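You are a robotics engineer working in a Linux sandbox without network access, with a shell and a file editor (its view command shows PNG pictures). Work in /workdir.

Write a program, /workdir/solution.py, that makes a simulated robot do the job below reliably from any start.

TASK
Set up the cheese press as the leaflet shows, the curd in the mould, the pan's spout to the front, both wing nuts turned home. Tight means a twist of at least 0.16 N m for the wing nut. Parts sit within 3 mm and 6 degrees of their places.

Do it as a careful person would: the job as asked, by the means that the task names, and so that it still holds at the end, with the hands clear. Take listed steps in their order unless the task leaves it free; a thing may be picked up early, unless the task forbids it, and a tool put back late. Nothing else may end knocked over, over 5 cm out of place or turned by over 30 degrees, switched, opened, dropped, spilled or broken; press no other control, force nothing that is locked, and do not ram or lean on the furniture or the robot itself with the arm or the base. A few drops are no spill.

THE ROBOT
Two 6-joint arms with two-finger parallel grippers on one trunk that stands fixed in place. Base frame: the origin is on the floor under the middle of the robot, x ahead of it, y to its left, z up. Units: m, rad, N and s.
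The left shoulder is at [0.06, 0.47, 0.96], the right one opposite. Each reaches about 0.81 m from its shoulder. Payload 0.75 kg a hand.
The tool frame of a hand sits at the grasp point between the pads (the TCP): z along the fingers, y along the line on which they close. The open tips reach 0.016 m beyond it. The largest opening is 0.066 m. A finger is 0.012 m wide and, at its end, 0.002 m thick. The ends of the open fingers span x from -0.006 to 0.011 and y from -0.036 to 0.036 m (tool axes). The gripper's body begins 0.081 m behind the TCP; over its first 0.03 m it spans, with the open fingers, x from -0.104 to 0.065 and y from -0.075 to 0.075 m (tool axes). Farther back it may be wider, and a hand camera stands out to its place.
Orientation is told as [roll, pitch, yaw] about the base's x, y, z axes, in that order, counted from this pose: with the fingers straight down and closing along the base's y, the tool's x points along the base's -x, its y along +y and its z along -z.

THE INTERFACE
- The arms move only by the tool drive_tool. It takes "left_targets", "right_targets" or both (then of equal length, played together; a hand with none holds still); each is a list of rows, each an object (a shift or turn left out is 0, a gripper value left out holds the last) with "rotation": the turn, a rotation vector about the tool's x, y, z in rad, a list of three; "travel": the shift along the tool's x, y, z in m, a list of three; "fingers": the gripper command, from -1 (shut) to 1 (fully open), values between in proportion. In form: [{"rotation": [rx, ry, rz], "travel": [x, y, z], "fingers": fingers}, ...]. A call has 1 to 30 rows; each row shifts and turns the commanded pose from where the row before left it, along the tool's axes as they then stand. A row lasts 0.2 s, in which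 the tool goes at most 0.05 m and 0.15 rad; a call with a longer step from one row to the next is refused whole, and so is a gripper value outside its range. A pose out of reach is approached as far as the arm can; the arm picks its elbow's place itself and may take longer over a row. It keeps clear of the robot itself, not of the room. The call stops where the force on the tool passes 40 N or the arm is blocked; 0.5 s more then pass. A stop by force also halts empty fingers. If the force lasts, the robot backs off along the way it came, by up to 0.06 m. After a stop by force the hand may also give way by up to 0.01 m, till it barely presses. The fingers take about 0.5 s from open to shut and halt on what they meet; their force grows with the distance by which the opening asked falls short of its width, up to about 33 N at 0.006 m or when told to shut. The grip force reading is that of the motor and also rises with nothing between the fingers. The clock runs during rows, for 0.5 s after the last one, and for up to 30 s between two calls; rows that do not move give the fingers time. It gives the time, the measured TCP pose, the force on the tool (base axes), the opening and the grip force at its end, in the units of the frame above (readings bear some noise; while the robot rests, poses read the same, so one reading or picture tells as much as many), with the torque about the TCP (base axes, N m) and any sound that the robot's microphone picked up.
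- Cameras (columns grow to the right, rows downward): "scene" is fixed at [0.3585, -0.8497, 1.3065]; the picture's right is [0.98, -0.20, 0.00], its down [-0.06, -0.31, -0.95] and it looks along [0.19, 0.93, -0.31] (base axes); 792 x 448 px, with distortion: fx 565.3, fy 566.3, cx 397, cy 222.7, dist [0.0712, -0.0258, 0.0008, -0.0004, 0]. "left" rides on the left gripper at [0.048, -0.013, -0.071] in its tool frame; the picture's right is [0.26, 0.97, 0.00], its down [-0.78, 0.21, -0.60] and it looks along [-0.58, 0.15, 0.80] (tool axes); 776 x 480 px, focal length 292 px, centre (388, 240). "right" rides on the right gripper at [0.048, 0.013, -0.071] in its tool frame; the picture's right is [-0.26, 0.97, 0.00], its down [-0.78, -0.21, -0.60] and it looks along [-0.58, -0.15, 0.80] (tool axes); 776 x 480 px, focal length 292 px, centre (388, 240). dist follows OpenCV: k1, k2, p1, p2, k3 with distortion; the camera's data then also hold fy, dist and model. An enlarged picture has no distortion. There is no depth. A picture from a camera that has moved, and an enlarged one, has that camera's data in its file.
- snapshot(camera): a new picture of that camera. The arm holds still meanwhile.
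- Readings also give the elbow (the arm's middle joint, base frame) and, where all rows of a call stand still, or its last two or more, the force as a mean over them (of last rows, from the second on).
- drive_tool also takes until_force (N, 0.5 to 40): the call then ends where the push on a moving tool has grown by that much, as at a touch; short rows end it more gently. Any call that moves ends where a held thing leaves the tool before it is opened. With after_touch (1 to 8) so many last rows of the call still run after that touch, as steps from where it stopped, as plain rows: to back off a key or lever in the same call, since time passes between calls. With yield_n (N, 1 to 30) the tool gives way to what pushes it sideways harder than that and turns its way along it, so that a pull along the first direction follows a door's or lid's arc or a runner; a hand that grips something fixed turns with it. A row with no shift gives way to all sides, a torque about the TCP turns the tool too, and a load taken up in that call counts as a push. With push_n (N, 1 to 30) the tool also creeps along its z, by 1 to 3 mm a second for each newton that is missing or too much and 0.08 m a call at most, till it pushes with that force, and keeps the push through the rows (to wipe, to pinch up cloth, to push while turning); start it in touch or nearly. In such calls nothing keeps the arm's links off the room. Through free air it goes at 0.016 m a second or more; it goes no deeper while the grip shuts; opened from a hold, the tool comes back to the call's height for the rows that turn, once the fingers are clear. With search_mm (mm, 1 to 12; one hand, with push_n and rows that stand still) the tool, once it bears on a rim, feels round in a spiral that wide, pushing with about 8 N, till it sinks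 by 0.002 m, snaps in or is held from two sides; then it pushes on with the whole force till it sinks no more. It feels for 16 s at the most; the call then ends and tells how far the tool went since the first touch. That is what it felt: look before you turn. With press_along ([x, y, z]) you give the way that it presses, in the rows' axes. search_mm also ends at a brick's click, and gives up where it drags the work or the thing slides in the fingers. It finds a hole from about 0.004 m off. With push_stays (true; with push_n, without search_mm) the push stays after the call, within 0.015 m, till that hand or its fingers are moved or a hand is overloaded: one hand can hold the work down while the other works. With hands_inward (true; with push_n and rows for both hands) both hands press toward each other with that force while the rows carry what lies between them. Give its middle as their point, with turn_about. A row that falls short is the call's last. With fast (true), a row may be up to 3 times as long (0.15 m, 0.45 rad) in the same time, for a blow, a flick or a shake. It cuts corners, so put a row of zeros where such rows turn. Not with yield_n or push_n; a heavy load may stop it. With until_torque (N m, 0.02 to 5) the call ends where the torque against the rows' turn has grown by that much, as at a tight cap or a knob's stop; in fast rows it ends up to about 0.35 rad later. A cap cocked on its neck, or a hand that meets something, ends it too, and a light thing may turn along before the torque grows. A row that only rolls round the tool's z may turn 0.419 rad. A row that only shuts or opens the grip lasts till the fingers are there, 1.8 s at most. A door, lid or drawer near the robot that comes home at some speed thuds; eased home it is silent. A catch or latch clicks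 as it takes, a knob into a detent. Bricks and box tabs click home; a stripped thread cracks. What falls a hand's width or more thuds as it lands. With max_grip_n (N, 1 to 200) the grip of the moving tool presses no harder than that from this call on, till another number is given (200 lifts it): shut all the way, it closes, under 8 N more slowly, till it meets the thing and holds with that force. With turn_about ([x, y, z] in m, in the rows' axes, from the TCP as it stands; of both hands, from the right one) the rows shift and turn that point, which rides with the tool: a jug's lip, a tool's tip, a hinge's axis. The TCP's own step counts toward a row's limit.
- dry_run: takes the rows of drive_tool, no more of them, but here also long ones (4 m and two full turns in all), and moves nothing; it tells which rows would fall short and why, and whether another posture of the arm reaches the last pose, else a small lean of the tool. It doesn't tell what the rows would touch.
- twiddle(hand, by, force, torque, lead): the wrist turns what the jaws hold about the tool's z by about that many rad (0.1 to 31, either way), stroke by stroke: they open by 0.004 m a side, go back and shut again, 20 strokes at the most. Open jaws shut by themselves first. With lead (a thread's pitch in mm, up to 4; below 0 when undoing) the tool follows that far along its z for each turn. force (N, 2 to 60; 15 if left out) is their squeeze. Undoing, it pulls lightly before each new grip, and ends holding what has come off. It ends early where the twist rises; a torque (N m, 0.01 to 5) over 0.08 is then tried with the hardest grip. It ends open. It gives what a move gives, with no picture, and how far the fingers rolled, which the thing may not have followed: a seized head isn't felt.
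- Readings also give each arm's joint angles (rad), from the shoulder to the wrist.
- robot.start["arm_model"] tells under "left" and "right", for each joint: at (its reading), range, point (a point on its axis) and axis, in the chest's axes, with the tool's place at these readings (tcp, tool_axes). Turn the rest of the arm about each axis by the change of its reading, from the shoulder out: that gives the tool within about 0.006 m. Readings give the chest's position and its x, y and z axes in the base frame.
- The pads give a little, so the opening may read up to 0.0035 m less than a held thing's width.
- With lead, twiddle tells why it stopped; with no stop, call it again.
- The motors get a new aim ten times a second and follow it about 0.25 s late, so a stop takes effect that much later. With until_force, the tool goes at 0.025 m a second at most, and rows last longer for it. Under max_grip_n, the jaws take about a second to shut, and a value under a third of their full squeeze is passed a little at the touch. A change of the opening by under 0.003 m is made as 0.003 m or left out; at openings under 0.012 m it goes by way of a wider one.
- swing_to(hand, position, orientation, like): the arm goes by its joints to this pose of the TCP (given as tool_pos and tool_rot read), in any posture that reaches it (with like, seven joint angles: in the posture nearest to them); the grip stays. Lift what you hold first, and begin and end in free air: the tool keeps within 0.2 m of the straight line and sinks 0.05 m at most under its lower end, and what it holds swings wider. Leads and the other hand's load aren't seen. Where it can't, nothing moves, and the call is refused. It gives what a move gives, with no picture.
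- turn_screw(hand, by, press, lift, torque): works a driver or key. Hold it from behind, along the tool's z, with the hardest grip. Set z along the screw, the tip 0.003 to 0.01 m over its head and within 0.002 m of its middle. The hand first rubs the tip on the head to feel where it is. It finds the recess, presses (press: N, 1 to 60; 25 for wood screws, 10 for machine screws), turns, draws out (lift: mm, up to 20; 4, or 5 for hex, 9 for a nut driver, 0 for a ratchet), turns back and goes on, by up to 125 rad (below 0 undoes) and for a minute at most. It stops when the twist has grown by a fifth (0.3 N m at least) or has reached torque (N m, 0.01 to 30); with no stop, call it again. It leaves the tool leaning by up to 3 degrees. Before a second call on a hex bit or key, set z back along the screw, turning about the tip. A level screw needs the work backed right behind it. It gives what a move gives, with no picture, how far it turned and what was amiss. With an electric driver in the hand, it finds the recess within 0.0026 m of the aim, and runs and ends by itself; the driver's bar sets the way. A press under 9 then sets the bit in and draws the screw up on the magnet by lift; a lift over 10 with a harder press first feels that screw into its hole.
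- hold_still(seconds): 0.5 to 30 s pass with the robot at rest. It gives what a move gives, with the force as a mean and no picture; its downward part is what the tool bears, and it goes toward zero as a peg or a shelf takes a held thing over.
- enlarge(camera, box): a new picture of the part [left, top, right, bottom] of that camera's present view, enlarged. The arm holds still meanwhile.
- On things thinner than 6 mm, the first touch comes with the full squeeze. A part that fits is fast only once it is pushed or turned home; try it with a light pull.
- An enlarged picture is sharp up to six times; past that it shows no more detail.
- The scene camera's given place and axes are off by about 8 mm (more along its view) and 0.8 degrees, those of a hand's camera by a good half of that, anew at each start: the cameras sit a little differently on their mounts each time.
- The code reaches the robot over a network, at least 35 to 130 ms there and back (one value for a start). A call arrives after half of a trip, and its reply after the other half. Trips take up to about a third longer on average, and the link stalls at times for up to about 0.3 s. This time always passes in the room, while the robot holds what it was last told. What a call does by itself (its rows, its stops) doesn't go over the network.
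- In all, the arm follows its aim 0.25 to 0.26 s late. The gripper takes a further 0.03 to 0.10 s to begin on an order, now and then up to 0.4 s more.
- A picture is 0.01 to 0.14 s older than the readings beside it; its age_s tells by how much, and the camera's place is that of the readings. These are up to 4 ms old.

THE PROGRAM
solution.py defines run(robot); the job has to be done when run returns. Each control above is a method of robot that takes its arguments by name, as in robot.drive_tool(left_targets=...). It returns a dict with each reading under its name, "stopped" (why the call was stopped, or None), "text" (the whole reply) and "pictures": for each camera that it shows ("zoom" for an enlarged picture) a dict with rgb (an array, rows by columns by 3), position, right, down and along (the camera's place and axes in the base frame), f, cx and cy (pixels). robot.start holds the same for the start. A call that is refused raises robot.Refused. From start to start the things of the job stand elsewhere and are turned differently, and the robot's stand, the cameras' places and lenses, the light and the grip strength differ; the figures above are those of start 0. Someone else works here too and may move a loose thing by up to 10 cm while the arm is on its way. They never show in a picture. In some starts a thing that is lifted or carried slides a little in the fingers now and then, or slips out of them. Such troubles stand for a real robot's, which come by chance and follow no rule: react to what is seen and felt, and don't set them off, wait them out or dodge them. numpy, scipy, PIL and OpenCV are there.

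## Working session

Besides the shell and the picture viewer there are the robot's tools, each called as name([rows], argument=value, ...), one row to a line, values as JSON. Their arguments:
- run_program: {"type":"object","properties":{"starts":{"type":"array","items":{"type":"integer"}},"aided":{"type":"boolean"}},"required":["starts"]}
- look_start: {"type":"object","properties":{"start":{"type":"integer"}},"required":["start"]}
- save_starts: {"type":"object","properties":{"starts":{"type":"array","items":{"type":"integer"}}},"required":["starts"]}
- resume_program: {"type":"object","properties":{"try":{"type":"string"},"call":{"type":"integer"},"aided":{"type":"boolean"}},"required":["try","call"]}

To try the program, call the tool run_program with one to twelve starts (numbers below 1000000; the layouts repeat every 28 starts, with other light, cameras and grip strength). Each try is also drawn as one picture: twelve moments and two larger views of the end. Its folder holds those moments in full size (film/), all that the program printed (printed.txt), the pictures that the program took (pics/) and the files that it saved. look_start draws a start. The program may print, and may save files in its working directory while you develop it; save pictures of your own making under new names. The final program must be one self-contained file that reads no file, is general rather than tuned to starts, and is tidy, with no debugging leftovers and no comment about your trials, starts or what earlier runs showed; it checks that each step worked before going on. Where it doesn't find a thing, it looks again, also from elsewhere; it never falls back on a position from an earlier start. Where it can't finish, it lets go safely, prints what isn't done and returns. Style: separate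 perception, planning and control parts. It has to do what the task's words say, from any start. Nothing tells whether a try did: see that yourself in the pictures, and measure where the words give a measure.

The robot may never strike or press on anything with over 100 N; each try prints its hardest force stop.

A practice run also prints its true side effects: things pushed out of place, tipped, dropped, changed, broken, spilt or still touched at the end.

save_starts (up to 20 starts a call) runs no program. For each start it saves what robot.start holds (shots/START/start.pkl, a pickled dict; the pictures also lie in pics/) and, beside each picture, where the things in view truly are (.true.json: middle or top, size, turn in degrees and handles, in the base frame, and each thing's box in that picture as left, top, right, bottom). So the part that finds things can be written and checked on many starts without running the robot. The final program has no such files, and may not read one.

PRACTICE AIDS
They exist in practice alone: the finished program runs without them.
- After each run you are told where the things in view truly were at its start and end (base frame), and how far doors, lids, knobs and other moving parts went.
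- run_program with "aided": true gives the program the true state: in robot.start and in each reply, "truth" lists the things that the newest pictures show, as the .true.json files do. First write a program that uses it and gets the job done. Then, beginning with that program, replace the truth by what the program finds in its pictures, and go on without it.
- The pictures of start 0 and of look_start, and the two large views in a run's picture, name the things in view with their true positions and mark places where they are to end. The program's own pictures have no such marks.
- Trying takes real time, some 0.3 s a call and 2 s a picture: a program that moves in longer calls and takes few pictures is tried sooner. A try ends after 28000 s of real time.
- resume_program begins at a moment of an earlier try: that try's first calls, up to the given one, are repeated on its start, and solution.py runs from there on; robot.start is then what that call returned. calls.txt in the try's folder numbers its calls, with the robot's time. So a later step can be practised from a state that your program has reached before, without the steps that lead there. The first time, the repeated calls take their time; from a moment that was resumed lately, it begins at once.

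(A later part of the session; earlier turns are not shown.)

```bash
cd /workdir && cat src/n_skills.py
```

```text
# ---- Skills -----------------------------------------------------------------------------

class Lost(Trouble):
    """A thing is not where it was thought to be."""

    def __init__(self, thing):
        super().__init__(f"the {thing.kind.name} was lost from sight")
        self.thing = thing


class Worker:
    """Both arms and what they know."""

    PARK = np.array([-0.2, -0.8, 1.85, 0, 1.8, 0])
    LOOKOUTS = np.array([[0.29, 0.34, 0.75, 0.74, 1.63, 1.43], [0.7, -0.11, 1.35, 0.41, 1.23, 2.07],
                         [-0.31, 0.15, 1.0, 0.23, 1.41, 2.77], [-0.34, -0.53, 1.69, 0.67, 1.55, 1.22],
                         [0.75, -0.15, 1.2, 0, 1.95, 0], [1.14, -0.03, 1.29, -0.7, 1.4, -2.69],
                         [0.77, 0.13, 1.08, -0.45, 1.31, -2.56], [0.22, 0.3, 0.82, -0.93, 1.91, -2.85]])

    def __init__(self, robot):
        self.arms = [Arm(robot, "right"), Arm(robot, "left")]
        self.world, self.lost = None, []

    # Getting about

    def room(self, arm=None):
        """What is in the way of an arm: all but its own load, and a hand that offers it something."""
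        hands = [(hand_shape(other.opening), other.tool) for other in self.arms if other is not arm and other.load]
        return Room(self.world, self.arms, [arm.load.thing] if arm and arm.load else [], hands)

    def go(self, arm, goal):
        if np.isnan(goal).any():
            raise Trouble(f"the {arm.side} arm does not reach there")
        if abs(arm.q - goal).max() > 0.03:
            arm.go(plan_path(self.room(arm), arm, goal))

    def travel(self, arm, goal, opening=None):
        """Clears the other arm away and goes to a posture, with the fingers as narrow as may be."""
        for other in self.arms:
            if other is not arm and not other.load:
                self.go(other, self.PARK * other.mirror)
        if opening and opening < arm.opening - 3 * MM:
            arm.open(opening)
        self.go(arm, goal)
        if opening and opening > arm.opening + 3 * MM:
            arm.open(opening)

    def look_at(self, points, direction, distance):
        arm, posture = plan_view(self.room(), self.arms, points, unit(direction), distance)
        self.travel(arm, posture, FULL_OPENING)
        return arm.close_up(points)

    # Finding things

    def look_round(self):
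        """Pictures of the whole workplace from high above it."""
        shots = []
        for arm in self.arms:
            for posture in self.LOOKOUTS * arm.mirror:
                if self.world:
                    self.travel(arm, posture, FULL_OPENING)
                else:
                    arm.go([posture])
                shots.append(arm.snapshot())
            arm.go([self.PARK * arm.mirror])
        return shots

    def look_over(self, point):
        """Pictures of the surroundings of a point from three sides."""
        ring = [*point[:2], self.world.height + 0.04] + 0.1 * turn(Z, circle(8))[:, :3, 0]
        return [self.look_at(ring, np.array(direction), 0.24) for direction in ([-0.6, 0, 1], [0, -0.5, 1], [0, 0.5, 1])]

    def find(self, kind, survey, near=None):
        """Adds one more thing of a kind to the world; a doubtful find gets a close look."""
        for thing, support in search(self.world, survey, kind, near):
            if support < SURE and self.world.backdrop is not None:
                shots = [self.look_at(thing.corners, np.array([-0.4, side, 1]), 0.14) for side in (-0.4, 0.4)]
                thing.pose, support = fit_pose(shots, *thing.body, doubt(5, 2, 5, 10), narrowing(8), others=self.world.bodies())
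            if support > SEEN + 0.05:
                thing.pose = levelled(thing.pose) if kind in (BASE, BOARD) else thing.pose
                self.world.things.append(thing)
                return thing
        return None

    def get_to_know(self):
        """Calibrates the arms and finds all things."""
        for arm in self.arms:
            arm.swing(np.r_[arm.q[0], arm.q[1] - 0.3, arm.q[2:4], 1.9, arm.q[5]])
        shots = self.look_round()
        for arm in self.arms:
            calibrate_camera(arm, [shot for shot in shots if shot.arm is arm])
        for shot in shots:
            shot.calibrate()
        height, _ = calibrate_joints(self.arms, shots)
        self.world, survey = World(height), Survey(shots, height)
        for kind in (BOARD, BOARD, BASE):
            if not self.find(kind, survey):
                raise Trouble(f"no {kind.name} to be seen")
        self.world.chart_fixtures(survey)
        self.world.chart_counter(survey)
        for kind in (GRID, FOLLOWER, PAN, CURD, BAR, MOULD, NUT, NUT, PUSHER, WASHER, WASHER, SPRING, SPRING):
            if not self.find(kind, survey) and not self.find(kind, Survey(self.look_round(), height)):
                raise Trouble(f"no {kind.name} to be seen")
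        self.world.chart_counter(survey)

    def find_again(self, thing):
        """Looks for a thing near its last place, then everywhere."""
        world = self.world
        for near in (thing.centre, None):
            survey = Survey(self.look_round() if near is None else self.look_over(near), world.height)
            known, world.things = world.things, [other for other in world.things if other is not thing]
            try:
                found = self.find(thing.kind, survey, near)
            finally:
                world.things = known
            if found and thing.kind is BASE:
                world.move_press(found.pose @ turn(Z, math.pi * (found.pose[:3, 0] @ thing.pose[:3, 0] < 0)))
            elif found:
                thing.pose = found.pose
            if found:
                return
        raise Trouble(f"the {thing.kind.name} is nowhere to be seen")

    def find_front(self):
        """Turns the base's frame so that its lettered side is toward -y."""
        base, scores = self.world.base, {}
        for side in sorted((-1, 1), key=lambda side: side * base.pose[0, 1]):
            face = carry(base.pose, [(x, side * 0.081, 0.014) for x in np.linspace(-0.1, 0.1, 9)])
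            shot = self.look_at(np.r_[face, face + 0.03 * Z], side * base.pose[:3, 1] + 0.8 * Z, 0.2)
            if not measure_press(self.world, [shot], doubt(4, 1, 0, 2), 8):
                raise Lost(base)
            scores[side] = lettering(shot, base, side)
            if not 2.5 < scores[side] < 8:
                break
        side = max(scores, key=scores.get)
        if (side > 0) == (scores[side] > 2.5):
            base.pose = base.pose @ turn(Z, math.pi)

    # Taking and putting down

    def take(self, thing, visit):
        """Grips and lifts a thing, unless it lies so differently that the plan has to be made anew."""
        arm, grip, planned = visit.arm, visit.grip, thing.corners
        squared = HOME if visit.spot.giver else invert(thing.pose) @ visit.spot.pose

        def tool(back=0.0):
            return thing.pose @ squared @ grip.tool @ shift(-back * Z)

        self.travel(arm, arm.posture(tool(APPROACH)), grip.opening)
        if not measure_thing(self.world, [arm.close_up(thing.corners, 1.6)], thing, doubt(4, 1.5, 4, 8), 10):
            raise Lost(thing)
        if norm(thing.corners - planned, axis=1).max() > 0.012:
            return
        arm.glide(tool(0.018))
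        if not measure_thing(self.world, [arm.close_up(thing.corners)], thing, doubt(1, 0.7, 2, 3), 3):
            raise Lost(thing)
        arm.settle(tool(), 1.2 * MM)
        arm.shut(CURD_GRIP if thing.kind is CURD else 200)
        if not arm.grips(grip.width):
            self.let_go(arm, grip.opening)
            raise Lost(thing)
        held = invert(arm.tool) @ thing.pose @ squared
        arm.load = Load(thing, shift(-carry(held, place_of(grip.tool))[1] * Y) @ held, grip.width)
        for giver in self.arms:
            if giver.load and giver is not arm:
                self.let_go(giver, giver.load.width + FINGER_PLAY)
                self.go(giver, self.PARK * giver.mirror)
        arm.glide(shift(visit.spot.rise * Z) @ arm.tool)
        self.check_load(arm)

    def check_load(self, arm, also=()):
        """Measures how the held thing sits in the fingers, in a picture that also shows some other points.

        The squeezed curd is out of shape, so it is only felt.
        """
        load, shape = arm.load, arm.load.thing.kind.shape
        shot = arm.close_up(np.array([*carry(arm.tool @ load.pose, shape.corners), *also]))
        seen = arm.grips(load.width) and (load.thing.kind is CURD or measure_load(shot, load))
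        load.thing.pose = arm.tool @ load.pose
        if not seen:
            raise Lost(load.thing)
        shot.blockers.append(load.thing.body)
        return shot

    def let_go(self, arm, opening):
        arm.open(opening)
        arm.glide(arm.tool @ shift(-APPROACH * Z))

    def put_down(self, visit):
        arm, load = visit.arm, visit.arm.load
        thing, pose = load.thing, visit.spot.pose @ visit.grip.tool @ load.pose
        self.travel(arm, arm.posture(shift(visit.spot.rise * Z) @ pose @ invert(load.pose)))
        if thing not in self.lost:
            self.check_load(arm)
        arm.settle(shift(6 * MM * Z) @ pose @ invert(load.pose), 1.5 * MM)
        arm.glide(shift(-0.5 * MM * Z) @ pose @ invert(load.pose), 0.03)
        thing.pose = pose
        self.let_go(arm, visit.grip.opening)
        if not measure_thing(self.world, [arm.close_up(thing.corners, 1.6)], thing, doubt(3, 1, 4, 6), 8):
            raise Lost(thing)

    def hand_over(self, giving, taking):
        giver = giving.arm
        self.travel(giver, giver.posture(giving.spot.pose @ giving.grip.tool))
        self.check_load(giver)
        self.take(giver.load.thing, taking)

    def bring(self, thing, goals, rise=0.03):
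        """Takes a thing, by way of other places if need be; returns the visit that puts it at a goal."""
        for _ in range(12):
            visits = plan_transfer(self.world, self.arms, thing, goals, rise)
            if not visits[0].arm.load:
                self.take(thing, visits[0])
            elif visits[0].spot.final:
                return visits[0]
            elif visits[0].spot.giver:
                self.hand_over(*visits[:2])
            else:
                self.put_down(visits[0])
                rise = 0.03
        raise Trouble(f"the {thing.kind.name} could not be taken")

    def set_aside(self, thing, keep_out=()):
        spots = stagings(self.world, thing, keep_out)
        self.put_down(self.bring(thing, [Spot(spot.pose, cost=spot.cost, final=True) for spot in spots[:300]]))

    # Moving the base

    def drag(self, pull):
        arm, world = pull.arm, self.world
        self.travel(arm, arm.posture(world.base.pose @ pull.grip @ shift(-APPROACH * Z)), ROD_OPENING)
        if not measure_press(world, [arm.snapshot()], doubt(4, 1, 0, 2), 8):
            raise Lost(world.base)
        arm.settle(world.base.pose @ pull.grip, 1.5 * MM)
        arm.shut()
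        start = arm.tool
        arm.glide(shift(pull.travel + DRAG_LAG * unit(pull.travel)) @ start, 0.04)
        arm.relax()
        world.move_press(dragged(world.base.pose, pull.rod, (place_of(arm.tool) - place_of(start))[None] * [1, 1, 0])[0, -1])
        self.let_go(arm, ROD_OPENING)
        if not measure_press(world, [arm.snapshot()], doubt(4, 1, 0, 5), 14):
            raise Lost(world.base)

    def place_base(self):
        """Clears the way and slides the base to where the arms can work on it."""
        world = self.world
        for _ in range(3):
            goal = plan_workplace(world, self.arms)
            if misplacement(world.base.pose, goal) < 0.012:
                return
            way = swept_by_base(world.base.pose, goal)
            for thing in world.things:
                if thing.kind not in (BASE, BOARD) and min(Placed(*body).distance(thing.corners).min() for body in way) < 0:
                    self.set_aside(thing, way)
            for _ in range(12):
                if misplacement(world.base.pose, goal) < 0.012:
                    return
                pull = plan_pull(world, self.arms, goal)
                if not pull:
                    break
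                self.drag(pull)

    # Seating a part

    def sight_seat(self, step, shots):
        """Measures the press from all pictures that show it, then the guide's place across the last view."""
        world, marks = self.world, step.landmarks(self.world)
        shots = [shot for shot in shots if shot.shows(marks).mean() > 0.3]
        if shots and not measure_press(world, shots, doubt(1.5, 0.7, 0, 0.8), 6 if len(shots) < 3 else 3):
            raise Lost(world.base)
        if shots and step.guide is not BASE:
            measure_thing(world, shots[-2:], world.part(step.guide), doubt(0.7, 0.5, 0, 0), 2)
        elif shots and step.x:
            along = marks[0] - shots[-1].eye
            measure_press(world, shots[-1:], np.array([0, 1, 0.7, 0, 0, 0]) * MM, 2,
                          shift(marks[0]) @ turn(Z, math.atan2(along[1], along[0])))

    def insert(self, step, visit):
        """Lines the held part up with its guide, lowers it and lets it go."""
        arm, world = visit.arm, self.world
        load, shape = arm.load, step.kind.shape
        spot = invert(step.place(world)) @ visit.spot.pose @ visit.grip.tool @ load.pose
        release = place_of(invert(step.place(world)) @ visit.spot.pose)[2]
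        entry = (step.entry - step.height) * MM

        def wanted(height):
            return step.place(world) @ shift((height - release) * Z) @ spot

        def tool_at(height):
            return wanted(height) @ invert(load.pose)

        def off_by(height):
            return load.thing.corners - carry(wanted(height), shape.corners)

        def line_up(aside):
            for _ in range(3):
                arm.settle(shift(aside) @ tool_at(entry + 4 * MM))
                self.sight_seat(step, [*shots, self.check_load(arm, step.landmarks(world))])
                if norm((off_by(entry) - aside).mean(0)[:2]) < 0.9 * MM:
                    break

        def sinks(height, aside, speed):
            arm.glide(shift(aside) @ tool_at(height if height > MM else -0.5 * MM), speed)
            self.check_load(arm)
            return off_by(height)[:, 2].max() < 3.5 * MM

        shots = []
        for posture in plan_sightings(self.room(arm), arm, tool_at(entry + 0.016), step.landmarks(world)):
            self.travel(arm, posture)
            shots.append(self.check_load(arm, step.landmarks(world)))
            self.sight_seat(step, shots)
        if norm(carry(visit.grip.tool @ load.pose, shape.centre) - shape.centre) > 5 * MM:
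            raise Trouble(f"the {step.kind.name} has slid in the fingers")
        self.travel(arm, arm.posture(tool_at(entry + 0.016)))
        trial = entry - 10 * MM if entry - release > 16 * MM else release
        for attempt, bearing in enumerate(CHANCE.uniform(0, 2 * math.pi) + 2 * math.pi / 3 * np.arange(5)):
            aside = 1.5 * MM * turn(Z, bearing)[:3, 0] * (attempt > 1)
            line_up(aside)
            if sinks(trial, aside, 0.02) and (trial == release or sinks(release, 0 * aside, 0.04)):
                break
            arm.glide(tool_at(entry + 8 * MM), 0.04)
        else:
            arm.glide(tool_at(entry + 0.016))
            raise Trouble(f"the {step.kind.name} does not go in")
        load.thing.pose = wanted(0)
        self.let_go(arm, visit.grip.opening)
        self.check_seat(step, load.thing, arm.close_up(load.thing.corners, 1.5))

    def check_seat(self, step, thing, shot):
        seat = thing.pose
        if not measure_thing(self.world, [shot], thing, doubt(2, 1.5, 2, 3), 5):
            raise Lost(thing)
        off = difference(seat, thing.pose)
        if norm(off[:2]) > (8 if thing.kind is CURD else 4) * MM or abs(off[2]) > 4.5 * MM or norm(off[3:5]) > 5 * DEG:
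            raise Trouble(f"the {step.kind.name} does not sit right")
        thing.pose = seat @ nudge(off * [1, 1, 0, 0, 0, 1])
        self.world.seated[step] = thing

    def look_into_press(self, thing):
        """Measures the press and one of its parts from above."""
        world = self.world
        shot = self.look_at(np.r_[thing.corners, carry(world.base.pose, PLINTH.corners * 0.7)], Z, 0.24)
        if not measure_press(world, [shot], doubt(2, 0.7, 0, 1), 6):
            raise Lost(world.base)
        measure_thing(world, [shot], thing, doubt(1.5, 0, 0, 0), 4)
        return shot

    def check_spout(self, step):
        world, pan = self.world, self.world.seated[step]
        measure_heading([self.look_into_press(pan)], pan, [world.base.body])
        if abs(difference(world.base.pose, pan.pose)[5]) > 3.5 * DEG:
            del world.seated[step]
            raise Trouble("the spout does not point to the front")

    def centre_curd(self):
        """Pushes the curd to the middle with the mould, which has a little play."""
        world = self.world
        curd, mould = world.part(CURD), world.part(MOULD)
        for _ in range(3):
            measure_thing(world, [self.look_into_press(curd)], mould, doubt(1, 0, 0, 0), 3)
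            off = (place_of(curd.pose) - [place_of(world.base.pose), place_of(mould.pose)]) * [1, 1, 0]
            if norm(off, axis=1).max() < 2.2 * MM:
                return
            visit = plan_transfer(world, self.arms, mould, [Spot(mould.pose, 0, final=True)], 0)[0]
            arm = visit.arm
            self.take(mould, visit)
            if arm.load:
                centred = shift((place_of(world.base.pose) - place_of(mould.pose)) * [1, 1, 0]) @ arm.tool
                arm.glide(shift(-6 * MM * unit(off.sum(0))) @ centred, 0.02)
                arm.settle(centred)
                curd.pose = shift(-0.6 * off[0]) @ curd.pose
                mould.pose = world.base.pose @ STEPS[2].seat
                self.let_go(arm, visit.grip.opening)

    def fit(self, step):
        world, seat = self.world, step.place(self.world)
        if step not in world.seated:
            thing = min((thing for thing in world.all(step.kind) if thing not in world.press),
                        key=lambda thing: norm(thing.centre - place_of(seat)) - any(
                            arm.load and arm.load.thing is thing for arm in self.arms))
            above = place_of(seat)[2] + (step.entry + 16 - step.height) * MM - thing.corners[:, 2].min()
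            on_guide = norm((thing.centre - carry(seat, step.kind.shape.centre))[:2]) < 0.02
            self.insert(step, self.bring(thing, step.goals(seat), max(0.03, above * on_guide)))
        if step.kind is PAN:
            self.check_spout(step)
        elif step.kind is CURD:
            self.centre_curd()

    # Turning a nut

    def stroke(self, arm, nut, lean, last):
        """Grips a nut by its hub or by its wing tips and turns it clockwise until the hand has the last bearing."""
        world = self.world

        def grip():
            sweep = (heading(nut.pose) - last - 10 * DEG) % (90 * DEG) + 10 * DEG
            by_hub = abs(wrap(last + sweep - heading(nut.pose), math.pi)) < 45 * DEG
            return place_of(nut.pose) + (HUB_HEIGHT if by_hub else WING_HEIGHT) * Z, last + sweep, 18 * MM if by_hub else 46 * MM

        def arc(point, start, end):
            return arm.posture(stroke_tools(point, np.linspace(start, end, 12)[1:], np.full(11, lean)))

        point, first, width = grip()
        arm.follow([arc(point, first + wrap(heading(arm.tool, 1) - math.pi / 2 - first), first)], 0.2, rest=1)
        before = nut.pose
        if not measure_thing(world, [arm.close_up(nut.corners, 1.5)], nut, doubt(1.5, 0.7, 0, 8), 4):
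            raise Lost(world.base)
        pose = nut.pose
        world.move_press(shift((place_of(pose) - place_of(before)) * [1, 1, 0]) @ world.base.pose)
        nut.pose = pose
        point, first = point + place_of(pose) - place_of(before), first + wrap(heading(pose) - heading(before))
        arm.settle(stroke_tools(point, first, lean), 1.2 * MM)
        arm.shut()
        if not arm.grips(width):
            arm.open(STROKE_OPENING)
            raise Trouble("the nut was not gripped")
        arm.follow([arc(point, first, last)], 0.1, rest=2)
        nut.pose = nut.pose @ turn(Z, last - first) @ shift(PITCH * (last - first) / (2 * math.pi) * Z)
        arm.open(STROKE_OPENING)

    def reach_nut(self, nut):
        arm, lean, last = plan_strokes(Room(self.world, self.arms, [nut]), self.arms, nut.pose)
        tool = stroke_tools(place_of(nut.pose) + WING_HEIGHT * Z, last + 45 * DEG, lean)
        self.travel(arm, arm.posture(tool @ shift(-APPROACH * Z)), STROKE_OPENING)
        if not measure_press(self.world, [arm.snapshot()], doubt(3, 1, 0, 2), 8):
            raise Lost(self.world.base)
        arm.glide(stroke_tools(place_of(nut.pose) + WING_HEIGHT * Z, last + 45 * DEG, lean))
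        return arm, lean, last

    # Mishaps

    def recover(self):
        """Gets the hands free and finds what was lost."""
        for arm in self.arms:
            if arm.load and not arm.grips(arm.load.width):
                self.lost += [arm.load.thing] * (arm.load.thing not in self.lost)
                arm.open(arm.load.width + FINGER_PLAY)
            elif arm.load and self.lost:
                self.set_aside(arm.load.thing)
        while self.lost:
            self.find_again(self.lost[-1])
            self.lost.pop()

    def persist(self, task, *arguments):
        """Does a task; after a mishap it sorts things out and tries again, as long as there is hope."""
        patience = 12
        while True:
            try:
                self.recover()
                return task(*arguments)
            except Trouble as trouble:
                if isinstance(trouble, Lost) and trouble.thing not in self.lost:
                    self.lost.append(trouble.thing)
                patience -= 2 if isinstance(trouble, (Lost, Stopped)) else 3
                if patience <= 0:
                    raise
```

```bash
cd /workdir && cat src/g_plan.py
```

```text
# ======================================================================================
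# PLANNING
# ======================================================================================

CHANCE = np.random.default_rng(0)


# ---- Room for the hand, and postures that suit the arm ----------------------------------

@dataclass
class Probe:
    """A hand, with points all over it and its load, and the least margin that they have to keep."""
    shape: Shape
    points: np.ndarray
    least: float

    def margins(self, points):
        """The finger tips may come nearest to other things."""
        return np.maximum(np.minimum(0.1 * (FINGER_TIP[2] - points[..., 2]), 8 * MM), self.least)


@functools.lru_cache(64)
def hand_probe(opening):
    shape = hand_shape(opening)
    tips = np.concatenate([blade.skin(4 * MM) for blade in shape.solids[:2]])
    return Probe(shape, np.concatenate([tips[tips[:, 2] > 0], *[blade.skin(10 * MM) for blade in shape.solids[:2]],
                                        *[solid.skin(22 * MM) for solid in shape.solids[2:]]]), 0.2 * MM)


def travel_probe(opening, load=None):
    """The hand with what it holds, all with one margin."""
    hand = hand_probe(round(opening, 3))
    points = hand.points[::2]
    if load:
        shape = load.thing.kind.shape
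        points = np.r_[points, carry(load.pose, shape.skin(max(6 * MM, shape.radius / 8)))]
    return Probe(hand.shape, points, 15 * MM)


def tightness(margin, distance):
    """One where a margin is just kept, more where it is not."""
    return (margin + 3 * MM) / np.maximum(distance + 3 * MM, 1e-5)


class Room:
    """Everything that an arm has to keep clear of."""
    FAR, LIMB_RADIUS, LIMB_MARGIN = 0.055, 0.035, 0.012
    LIMB = np.outer(np.linspace(0, FOREARM, 11), Z)
    ROD_POINTS = np.stack(combinations([-ROD_X, ROD_X], [0], np.arange(ROD_TOP - 3 * MM, 0.04, -0.012)), 1)
    PEDESTAL = Lathe([(0, -100), (110, -100), (110, 60), (0, 60)])

    def __init__(self, world, arms, without=(), more=()):
        self.world = world
        self.solids = [Placed(solid, pose) for shape, pose in [*world.bodies(without), *more] for solid in shape.solids]
        self.solids += [Placed(self.PEDESTAL, shift(arm.shoulder)) for arm in arms]
        self.rods = carry(world.base.pose, self.ROD_POINTS)
        self.bounds = np.array([(solid.corners.min(0) - self.FAR, solid.corners.max(0) + self.FAR) for solid in self.solids])

    def distance(self, points, floor=True):
        flat = points.reshape(-1, 3)
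        x, y, z = flat.T.copy()
        nearest = np.minimum(self.world.room_behind(flat), self.FAR)
        if floor:
            nearest = np.minimum(nearest, z - self.world.height)
        involved = ((self.bounds[:, 0] < flat.max(0)) & (self.bounds[:, 1] > flat.min(0))).all(1)
        for index in np.flatnonzero(involved):
            low, high = self.bounds[index]
            near = np.flatnonzero((z < high[2]) & (x > low[0]) & (x < high[0]) & (y > low[1]) & (y < high[1]))
            nearest[near] = np.minimum(nearest[near], self.solids[index].distance(flat[near]))
        return nearest.reshape(points.shape[:-1])

    def crowding(self, arm, postures, probe):
        """For each posture the worst tightness. The thin rods are also held against the whole hand."""
        _, fore, _, tool = link_poses(arm.shoulder, postures)
        distance = self.distance(np.concatenate([carry(fore, self.LIMB), carry(tool, probe.points)], -2))
        limb, hand = np.split(distance, [len(self.LIMB)], -1)
        rods = carry(invert(tool), self.rods)
        near, gaps = (abs(rods - [0, 0, -0.09]) < 0.14).all(-1), np.ones(rods.shape[:-1])
        gaps[near] = probe.shape.distance(rods[near]) - 4 * MM
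        return np.max([tightness(self.LIMB_MARGIN, limb - self.LIMB_RADIUS).max(-1),
                       tightness(probe.margins(probe.points), hand).max(-1), tightness(probe.margins(rods), gaps).max(-1)], 0)


def ramp(value, start, end):
    """Zero at the start, one at the end and infinite beyond."""
    share = (value - start) / (end - start)
    return np.where(share <= 1, np.maximum(share, 0) ** 2, np.inf)


def strain(q):
    """The cost of a posture: the arm is steered best away from its limits and from stretched joints."""
    slack = np.minimum(q - JOINT_RANGE[0], JOINT_RANGE[1] - q).min(-1)
    return (2 * ramp(q[..., 2], 1.1, 0.52) + ramp(q[..., 2], 2.3, 2.7) + ramp(q[..., 4], 0.6, 0.25)
            + ramp(slack, 0.25, 0.06) + 0.5 * ramp(abs(q[..., 3]), 0.8, 2.1) + 0.02 * q[..., 5] ** 2)


def strain_along(postures):
    """The strain of a move through postures, which must not lie on both sides of a joint's gap."""
    return np.where(abs(np.diff(postures, axis=-2)).max((-1, -2)) < 1.2, strain(postures).max(-1), np.inf)


def cheapest_route(starts, ends, costs, true_cost):
    """The best route from the first node to the last, and its cost.

    The costs of the links are estimates; a link's true cost is asked for only when it is on the best route.
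    """
    usable = np.isfinite(costs)
    last = max(starts.max(), ends.max())
    graph = csr_matrix((costs[usable] + 1e-6, (starts[usable], ends[usable])), shape=(last + 1, last + 1))
    true_cost, settled = functools.cache(true_cost), set()
    while len(settled) < 2000:
        totals, before = dijkstra(graph, indices=0, return_predecessors=True)
        if np.isinf(totals[last]):
            break
        route = [last]
        while route[0]:
            route.insert(0, before[route[0]])
        fresh = [link for link in itertools.pairwise(route) if link not in settled]
        if not fresh:
            return route, totals[last]
        for link in fresh:
            graph[link] = true_cost(*link) + 1e-6
        settled.update(fresh)
    return None, np.inf


# ---- Paths ------------------------------------------------------------------------------

def waypoints(arm, start, goal):
    """Postures that may lie on a way between two others: round each of them, and mixtures of both."""
    near = []
    up, back, home = combinations([0, 0.025, 0.06, 0.12, 0.2, 0.28], [0, 0.04, 0.1], [0, 0.06, 0.15])
    for end in (start, goal):
        tool = tool_pose(arm.shoulder, end)
        inward = unit((arm.shoulder - place_of(tool)) * [1, 1, 0])
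        near.append(arm.posture(shift(np.outer(up, Z) + np.outer(home, inward) - np.outer(back, tool[:3, 2])) @ tool)[1:])
        near.append(end + CHANCE.normal([0, -0.3, 0, 0, 0, 0], [0.2, 0.2, 0.25, 0.3, 0.4, 0.5], (40, 6)))
    mixed = start + CHANCE.choice([0, 0.5, 1], (150, 6)) * (goal - start)
    mixed[:, 1:3] += CHANCE.uniform([-0.9, -0.4], [0, 0.5], (150, 2))
    mixed[100:, 3:5] = CHANCE.uniform([-1, 0.5], [1, 1.9], (50, 2))
    postures = np.concatenate([*near, mixed])
    return postures[np.isfinite(strain(postures))]


def plan_path(room, arm, goal):
    """Postures through which the arm gets to a goal. Near its ends the path may be as tight as they are.

    A load is kept low and over the counter where that can be done.
    """
    world, probe = room.world, travel_probe(arm.opening, arm.load)
    nodes = np.concatenate([[arm.q], waypoints(arm, arm.q, goal), [goal]])
    crowding = room.crowding(arm, nodes, probe)
    tips, leeway = place_of(tool_pose(arm.shoulder, nodes[[0, -1]])), 0.9 / crowding[[0, -1]] - 0.02
    reach = np.array([0.6, 0.6, 0.45, 0.2, 0.2, 0.08])
    lengths = cdist(nodes * reach, nodes * reach)

    def unease(postures, crowding):
        places = place_of(tool_pose(arm.shoulder, postures))
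        allowed = 1 / crowding >= np.minimum(1, (leeway + 10 * cdist(places, tips)).min(1)).clip(0.1)
        costs = np.where(allowed, 3 * (crowding.clip(0.35, 1.5) - 0.35), np.inf)
        if arm.load:
            margin = (places[:, :2] - [world.front, world.side]).min(1)
            costs += 6 * (1 - margin / 0.06).clip(0, 2) + 3 * (places[:, 2] - world.height)
        return costs

    def true_cost(a, b):
        postures = np.linspace(nodes[a], nodes[b], 3 + int(lengths[a, b] / 0.012))[1:-1]
        for sample in (postures[::6], postures):
            costs = unease(sample, room.crowding(arm, sample, probe))
            if np.isinf(costs).any():
                break
        return 0.04 + lengths[a, b] * (1 + costs.mean())

    costs = unease(nodes, crowding)
    costs[[0, -1]] = costs[[0, -1]].clip(0, 2)
    starts, ends = combinations(np.arange(len(nodes) - 1), np.arange(1, len(nodes)))
    estimates = 0.04 + (lengths[starts, ends] + 1e-6) * (1.25 + 0.4 * (costs[starts] + costs[ends]))
    route, _ = cheapest_route(starts, ends, estimates, true_cost)
    if route is None:
        raise Trouble(f"no free way for the {arm.side} arm")
    return nodes[route[1:]]


def plan_view(room, arms, points, direction, distance):
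    """The arm and posture from which an empty hand best sees some points, from about a direction and distance."""
    azimuth, lean, stretch = combinations(circle(24), np.arange(-75, 76, 15) * DEG, [1, 1.3, 1.7])
    hands, sight, options = leaning(azimuth, lean), unit(np.array([-0.3, 0, 1])), []
    for arm in arms:
        eyes = points.mean(0) - carry(hands, sight) * (distance * stretch)[:, None]
        postures = arm.posture(shift(eyes - carry(hands, place_of(arm.mount))) @ hands)
        costs = strain(postures) + 6 * (1 + carry(hands, sight) @ direction) + stretch + 0.1 * norm(postures - arm.q, axis=1)
        options += [(cost, arm, q) for cost, q in zip(costs, postures) if np.isfinite(cost)]
    for _, arm, q in sorted(options, key=lambda option: option[0]):
        eye = place_of(tool_pose(arm.shoulder, q) @ arm.mount)
        hidden = np.min([solid.entry(eye, points - eye) for solid in room.solids], 0) < 0.97
        if hidden.mean() < 0.3 and room.crowding(arm, q, travel_probe(FULL_OPENING)) < 0.45:
            return arm, q
    raise Trouble("no place to look from")


# ---- Grips ------------------------------------------------------------------------------

FINGER_PLAY, CURD_GRIP = 14 * MM, 4
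APPROACH = 45 * MM
LEANS, BACKHANDED = np.arange(-110, 111, 10) * DEG, np.array([-150, -135, -120, 120, 135, 150]) * DEG


@dataclass
class Grip:
    """The tool's pose in the frame of a thing, how wide the thing is there, and how tight a place it may be used in."""
    tool: np.ndarray
    width: float
    cost: float = 0.0
    crowding: float = 1.0

    @property
    def opening(self):
        return round(min(self.width + FINGER_PLAY, FULL_OPENING), 3)


def pinches(x, y, z, width, depth, azimuth=0.0, leans=LEANS, cost=0.0):
    """Grips with level jaws on a point of a thing, the finger tips reaching some depth past it."""
    points = np.stack(np.broadcast_arrays(x, y, z + 0 * leans), 1) * MM
    tools = shift(points) @ leaning(azimuth, leans) @ shift(depth * MM * Z - FINGER_TIP)
    return [Grip(tool, width * MM, cost + 0.2 * lean ** 2) for tool, lean in zip(tools, leans)]


def wall_pinches(radius, z, width, depth, bearings, cost=0.0):
    return [grip for bearing in bearings for side in (-1, 1) for grip in pinches(
        radius * math.cos(bearing), radius * math.sin(bearing), z, width, depth, bearing + side * math.pi / 2,
        LEANS[abs(LEANS) < 1.1], cost)]


GRIPS = {
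    PAN: wall_pinches(58.2, 14, 3.6, 5, np.arange(-45, 226, 15) * DEG),
    GRID: wall_pinches(51, 25, 4, 5, [0]) + wall_pinches(42.8, 10.5, 4.4, 1, circle(24)[2:-1], cost=3),
    MOULD: wall_pinches(37.5, 69, 3, 6, [0]),
    CURD: pinches(0, 0, 47, 60, 5),
    FOLLOWER: pinches(0, 0, 22, 18, 5),
    PUSHER: pinches(0, 0, 38, 36, 6) + pinches(0, 0, 57, 12, 3, cost=1) + pinches(0, 0, 28, 36, 6, leans=BACKHANDED),
    BAR: [grip for x in (-30, 0, 30) for grip in pinches(x, 0, 14, 36, 6, cost=abs(x) / 40)],
    SPRING: pinches(0, 0, 20, 17.4, 5) + pinches(0, 0, 30, 17.4, 5, cost=0.2),
    WASHER: pinches(0, 0, 3, 26, 4) + pinches(0, 0, 0.4 + 5 * abs(np.sin(LEANS)) + 4 * np.cos(LEANS), 26, 4, cost=0.5),
    NUT: pinches(0, 0, 18.5, 46, 4, math.pi / 2) + pinches(0, 0, 18.5, 46, 2, math.pi / 2, cost=1)
    + pinches(0, 0, 18.5, 46, 4, math.pi / 2, BACKHANDED),
}


@functools.cache
def symmetries(kind):
    turns = turn(Z, circle(round(2 * math.pi / kind.period) if kind.period else 24))
    flipped = shift(kind.shape.centre) @ UPSIDE_DOWN @ shift(-kind.shape.centre)
    return np.concatenate([turns, turns @ flipped]) if kind.reversible else turns


@functools.cache
def grips_for(kind):
    """The grips in which the open hand stays out of the thing itself."""
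    return [grip for grip in GRIPS[kind] if kind.shape.distance(
        carry(grip.tool, hand_probe(grip.opening).points)).min() > -0.5 * MM]


# ---- Carrying a thing to its place, if need be by way of the counter and the other hand ----

@dataclass
class Spot:
    """Where a thing is taken or let go, how far it travels up from there, and the cost of using the place.

    A spot with a giver lies in the air: there that arm hands the thing to the other.
    """
    pose: np.ndarray
    rise: float = 0.03
    cost: float = 0.0
    final: bool = False
    giver: "Arm" = None


@dataclass
class Visit:
    """A hand at a spot, with its grip as seen in the spot's frame."""
    arm: "Arm"
    spot: Spot
    grip: Grip
    cost: float


def visit_tools(spot, tools, steps=1):
    """The poses of a visit: the empty hand moves along its fingers, the loaded one straight up or down."""
    shares = np.linspace(0, 1, steps + 1)[:, None]
    tools = tools[..., None, :, :]
    return np.concatenate([tools @ shift(-APPROACH * shares[:0:-1] * Z), shift(spot.rise * shares * Z) @ tools], -3)


def visit_strain(arm, spot, tools, floor):
    """The strain of visits; it ignores all obstacles but the floor."""
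    costs = np.full(tools.shape[:-2], np.inf)
    likely = (abs(tools[..., 2, 1]) < 0.4) & (tools[..., 2, 2] < 0.4)
    likely &= norm(place_of(tools) - WRIST_TO_TCP * tools[..., :3, 2] - arm.shoulder, axis=-1) < 0.6
    if spot.giver:
        outward = np.sign(arm.shoulder[1])
        likely &= ((tools[..., 1, 3] - spot.pose[1, 3]) * outward > 0.025) & (tools[..., 1, 2] * outward < -0.55)
    likely[likely] = carry(tools[likely], HAND_CORNERS)[..., 2].min(-1) > floor
    if likely.any():
        costs[likely] = strain_along(arm.posture(visit_tools(spot, tools[likely])))
    return costs


def best_visit(room, arm, spot, kind, grip):
    """The best of the alike grips that a thing's symmetry offers at a spot, or None."""
    variants = symmetries(kind) @ grip.tool
    costs = visit_strain(arm, spot, spot.pose @ variants, room.world.height)
    steps, best = 2 + int(spot.rise / 0.025), None
    for index in np.argsort(costs)[:np.isfinite(costs).sum()]:
        if best and best.cost < costs[index] + 0.7:
            break
        postures = arm.posture(visit_tools(spot, spot.pose @ variants[index], steps))
        crowding = room.crowding(arm, postures[:steps + 1], hand_probe(grip.opening)).max()
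        if crowding < grip.crowding:
            crowding = max(crowding, room.crowding(arm, postures[steps:], hand_probe(grip.width)).max())
        cost = costs[index] + 2 * ramp(crowding, 0.4, grip.crowding)
        if cost < (best.cost if best else np.inf):
            best = Visit(arm, spot, Grip(variants[index], grip.width), cost)
    return best


def starting_spots(thing, rise):
    """Where a thing lies, and poses a little turned from that, into which the closing jaws would push it."""
    kind, spots = thing.kind, [Spot(thing.pose, rise)]
    axes = {BAR: 12 * thing.pose[:3, 0], NUT: 12 * thing.pose[:3, 2], GRID: 22 * Z, PUSHER: 20 * Z, SPRING: 20 * Z}
    if kind in axes:
        pivot = shift(carry(thing.pose @ GRIPS[kind][len(LEANS) // 2].tool, FINGER_TIP - 5 * MM * Z))
        spots += [Spot(pivot @ turn(axes[kind], way * DEG) @ invert(pivot) @ thing.pose, rise, 2) for way in (-1, 1)]
    return spots


def stagings(world, thing, keep_out=()):
    """Free and level places where a thing can be put down, most of them where both arms get."""
    kind, spots = thing.kind, []
    others = Room(world, [], [thing, *world.all(BOARD)], keep_out)
    skin = CHANCE.permutation(kind.shape.skin(kind.shape.radius / 5))[:60]
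    for rest in kind.rests:
        count = 8000 if kind.shape.radius > 0.05 else 2500
        poses = turn(Z, CHANCE.uniform(0, 2 * math.pi, count)) @ rest @ shift(-kind.shape.centre)
        poses[:, 0, 3] += world.front + CHANCE.uniform(0.02, CHANCE.choice([0.2, 0.42], count))
        poses[:, 1, 3] += CHANCE.normal(0, CHANCE.choice([0.1, 0.4], count)).clip(-0.65, 0.65)
        centres = carry(poses, kind.shape.centre)
        stand = centres[:, None] + (carry(poses, skin) - centres[:, None]) * (0.4 if kind is BAR else 1)
        stand += 6 * MM * unit((stand - centres[:, None]) * [1, 1, 0])
        grounds = world.ground(stand.reshape(-1, 3)).reshape(count, -1)
        poses[:, 2, 3] += grounds[:, 0] - carry(poses[0], kind.shape.corners)[:, 2].min()
        margins = (stand[..., :2] - [world.front, world.side]).min((1, 2))
        chosen = (np.ptp(grounds, axis=1) < MM) & (margins > 0.012)
        poses, margins = poses[chosen], margins[chosen]
        points = carry(poses, skin)
        level = world.ground(points.reshape(-1, 3)).reshape(len(poses), -1).max(1) < points[..., 2].min(1) + MM
        costs = ramp(others.distance(points, floor=False).min(1), 0.04, 0.012) + ramp(margins, 0.06, 0.012)
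        costs += 2 * (rest is ON_ITS_SIDE and not kind.period)
        usable = level & np.isfinite(costs)
        spots += [Spot(pose, cost=cost) for pose, cost in zip(poses[usable], costs[usable])][:500]
    return [spots[index] for index in CHANCE.permutation(len(spots))]


def meeting_places(world, arms, thing):
    """Spots in the air at which a long thing can go from hand to hand."""
    if thing.kind is not BAR:
        return []
    ahead, aside, up, yaw = combinations([0.04, 0.08, 0.13], [-0.12, -0.06, 0, 0.06, 0.12], [0.07, 0.14, 0.22, 0.29],
                                         np.array([70, 90, 110]) * DEG)
    poses = shift(np.stack([world.front + ahead, aside, world.height + up], 1)) @ turn(Z, yaw)
    gaps = Room(world, arms, [thing]).distance(carry(poses, thing.kind.shape.skin(0.012))).min(1)
    costs = 1 + 3 * up + ramp(gaps, 0.05, 0.025)
    return [Spot(pose, cost=cost, giver=arm) for pose, cost in zip(poses, costs) if np.isfinite(cost) for arm in arms]


LEG_COST = 4.0


def plan_transfer(world, arms, thing, goals, rise=0.03):
    """The visits in which a thing is taken and put down, in turn, until it is at one of the goals.

    If an arm already holds the thing, the first visit is the one in which it is put down.
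    """
    room, kind = Room(world, arms, [thing]), thing.kind
    holder = next((arm for arm in arms if arm.load), None)
    grips = grips_for(kind) + ([Grip(invert(holder.load.pose), holder.load.width, np.inf, 1.5)] if holder else [])
    variants = symmetries(kind) @ np.array([grip.tool for grip in grips])[:, None]
    hands = list(itertools.product(arms, grips))
    fees, sides = LEG_COST + np.array([grip.cost for _, grip in hands]), np.arange(len(hands)) // len(grips)

    starts = [] if holder else starting_spots(thing, rise)

    def solve(stops):
        """The nodes are the outset, the spots, the hands with each grip, and the end."""
        spots = [None, *starts, *stops]
        first_hand, end = len(spots), len(spots) + len(hands)
        visit = functools.cache(lambda spot, hand: best_visit(
            room, hands[hand - first_hand][0], spots[spot], kind, hands[hand - first_hand][1]))
        strains = np.array([np.concatenate([visit_strain(arm, spot, spot.pose @ variants, world.height).min(1)
                                            for arm in arms]) for spot in spots[1:]]) + 0.3
        spot_costs, finals = np.array([spot.cost for spot in spots[1:]]), np.array([spot.final for spot in spots[1:]])
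        givers = np.array([arms.index(spot.giver) if spot.giver else -1 for spot in spots[1:]])
        at, by = np.nonzero(np.isfinite(strains))
        no_taking, no_putting = finals[at] | (givers[at] == sides[by]), (at < len(starts)) | (givers[at] == 1 - sides[by])
        links = [(1 + at, first_hand + by, np.where(no_taking, np.inf, strains[at, by] + fees[by])),
                 (first_hand + by, 1 + at, np.where(no_putting, np.inf, strains[at, by] + spot_costs[at])),
                 *[([1 + index], [end], [0]) for index in np.flatnonzero(finals)],
                 *[([0], [1 + index], [spot.cost]) for index, spot in enumerate(starts)]]
        if holder:
            links.append(([0], [first_hand + (arms.index(holder) + 1) * len(grips) - 1], [0]))

        def true_cost(a, b):
            if a == 0 or b == end:
                return spots[b].cost if b < first_hand else 0
            found = visit(min(a, b), max(a, b))
            return found.cost + (fees[b - first_hand] if a < b else spots[b].cost) if found else np.inf

        route, cost = cheapest_route(*joined(links), true_cost)
        return route and [visit(*sorted(link)) for link in itertools.pairwise(route[1:-1])], cost

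    visits, cost = solve(goals)
    if cost > (1 if holder else 2) * LEG_COST + 3:
        spots, meetings = stagings(world, thing), meeting_places(world, arms, thing)
        visits, cost = solve(goals + meetings + spots[:len(spots) * 8 // max(8, len(grips))])
        if not visits:
            visits, cost = solve(goals + meetings + spots)
    if not visits:
        raise Trouble(f"no way to bring the {kind.name} to its place")
    return visits


def plan_sightings(room, arm, tool, points):
    """Two postures round a tool pose from which the camera sees some points past the fingers and their load."""
    bearing, away, up = combinations(circle(12), [0.025, 0.05, 0.09, 0.16], [0.005, 0.03, 0.07])
    offsets = turn(Z, bearing)[:, :3, 0] * away[:, None] + np.outer(up, Z)
    postures = np.r_[[arm.posture(tool)], arm.posture(shift(offsets) @ tool)]
    postures = postures[np.isfinite(strain(postures)) & (abs(postures - postures[0]).max(1) < 1)]
    crowding = room.crowding(arm, postures, travel_probe(arm.opening, arm.load))
    costs, sights = strain(postures) + 2 * ramp(crowding, 0.45, max(0.9, 1.01 * crowding[0])), []
    for index, place in enumerate(tool_pose(arm.shoulder, postures)):
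        view = blank_view(place @ arm.mount)
        hiding = [(fingers_shape(arm.opening), place), (arm.load.thing.kind.shape, place @ arm.load.pose)]
        costs[index] += 8 * norm(place_of(place) - place_of(tool)) - 6 * math.sqrt(view.shows(points, hiding).mean())
        sights.append(unit(points.mean(0) - view.eye))
    first = costs.argmin()
    second = (costs - 4 * norm(np.array(sights) - sights[first], axis=1).clip(0, 0.45)).argmin()
    return sorted(postures[[first, second]], key=lambda posture: norm(posture - arm.q))
```

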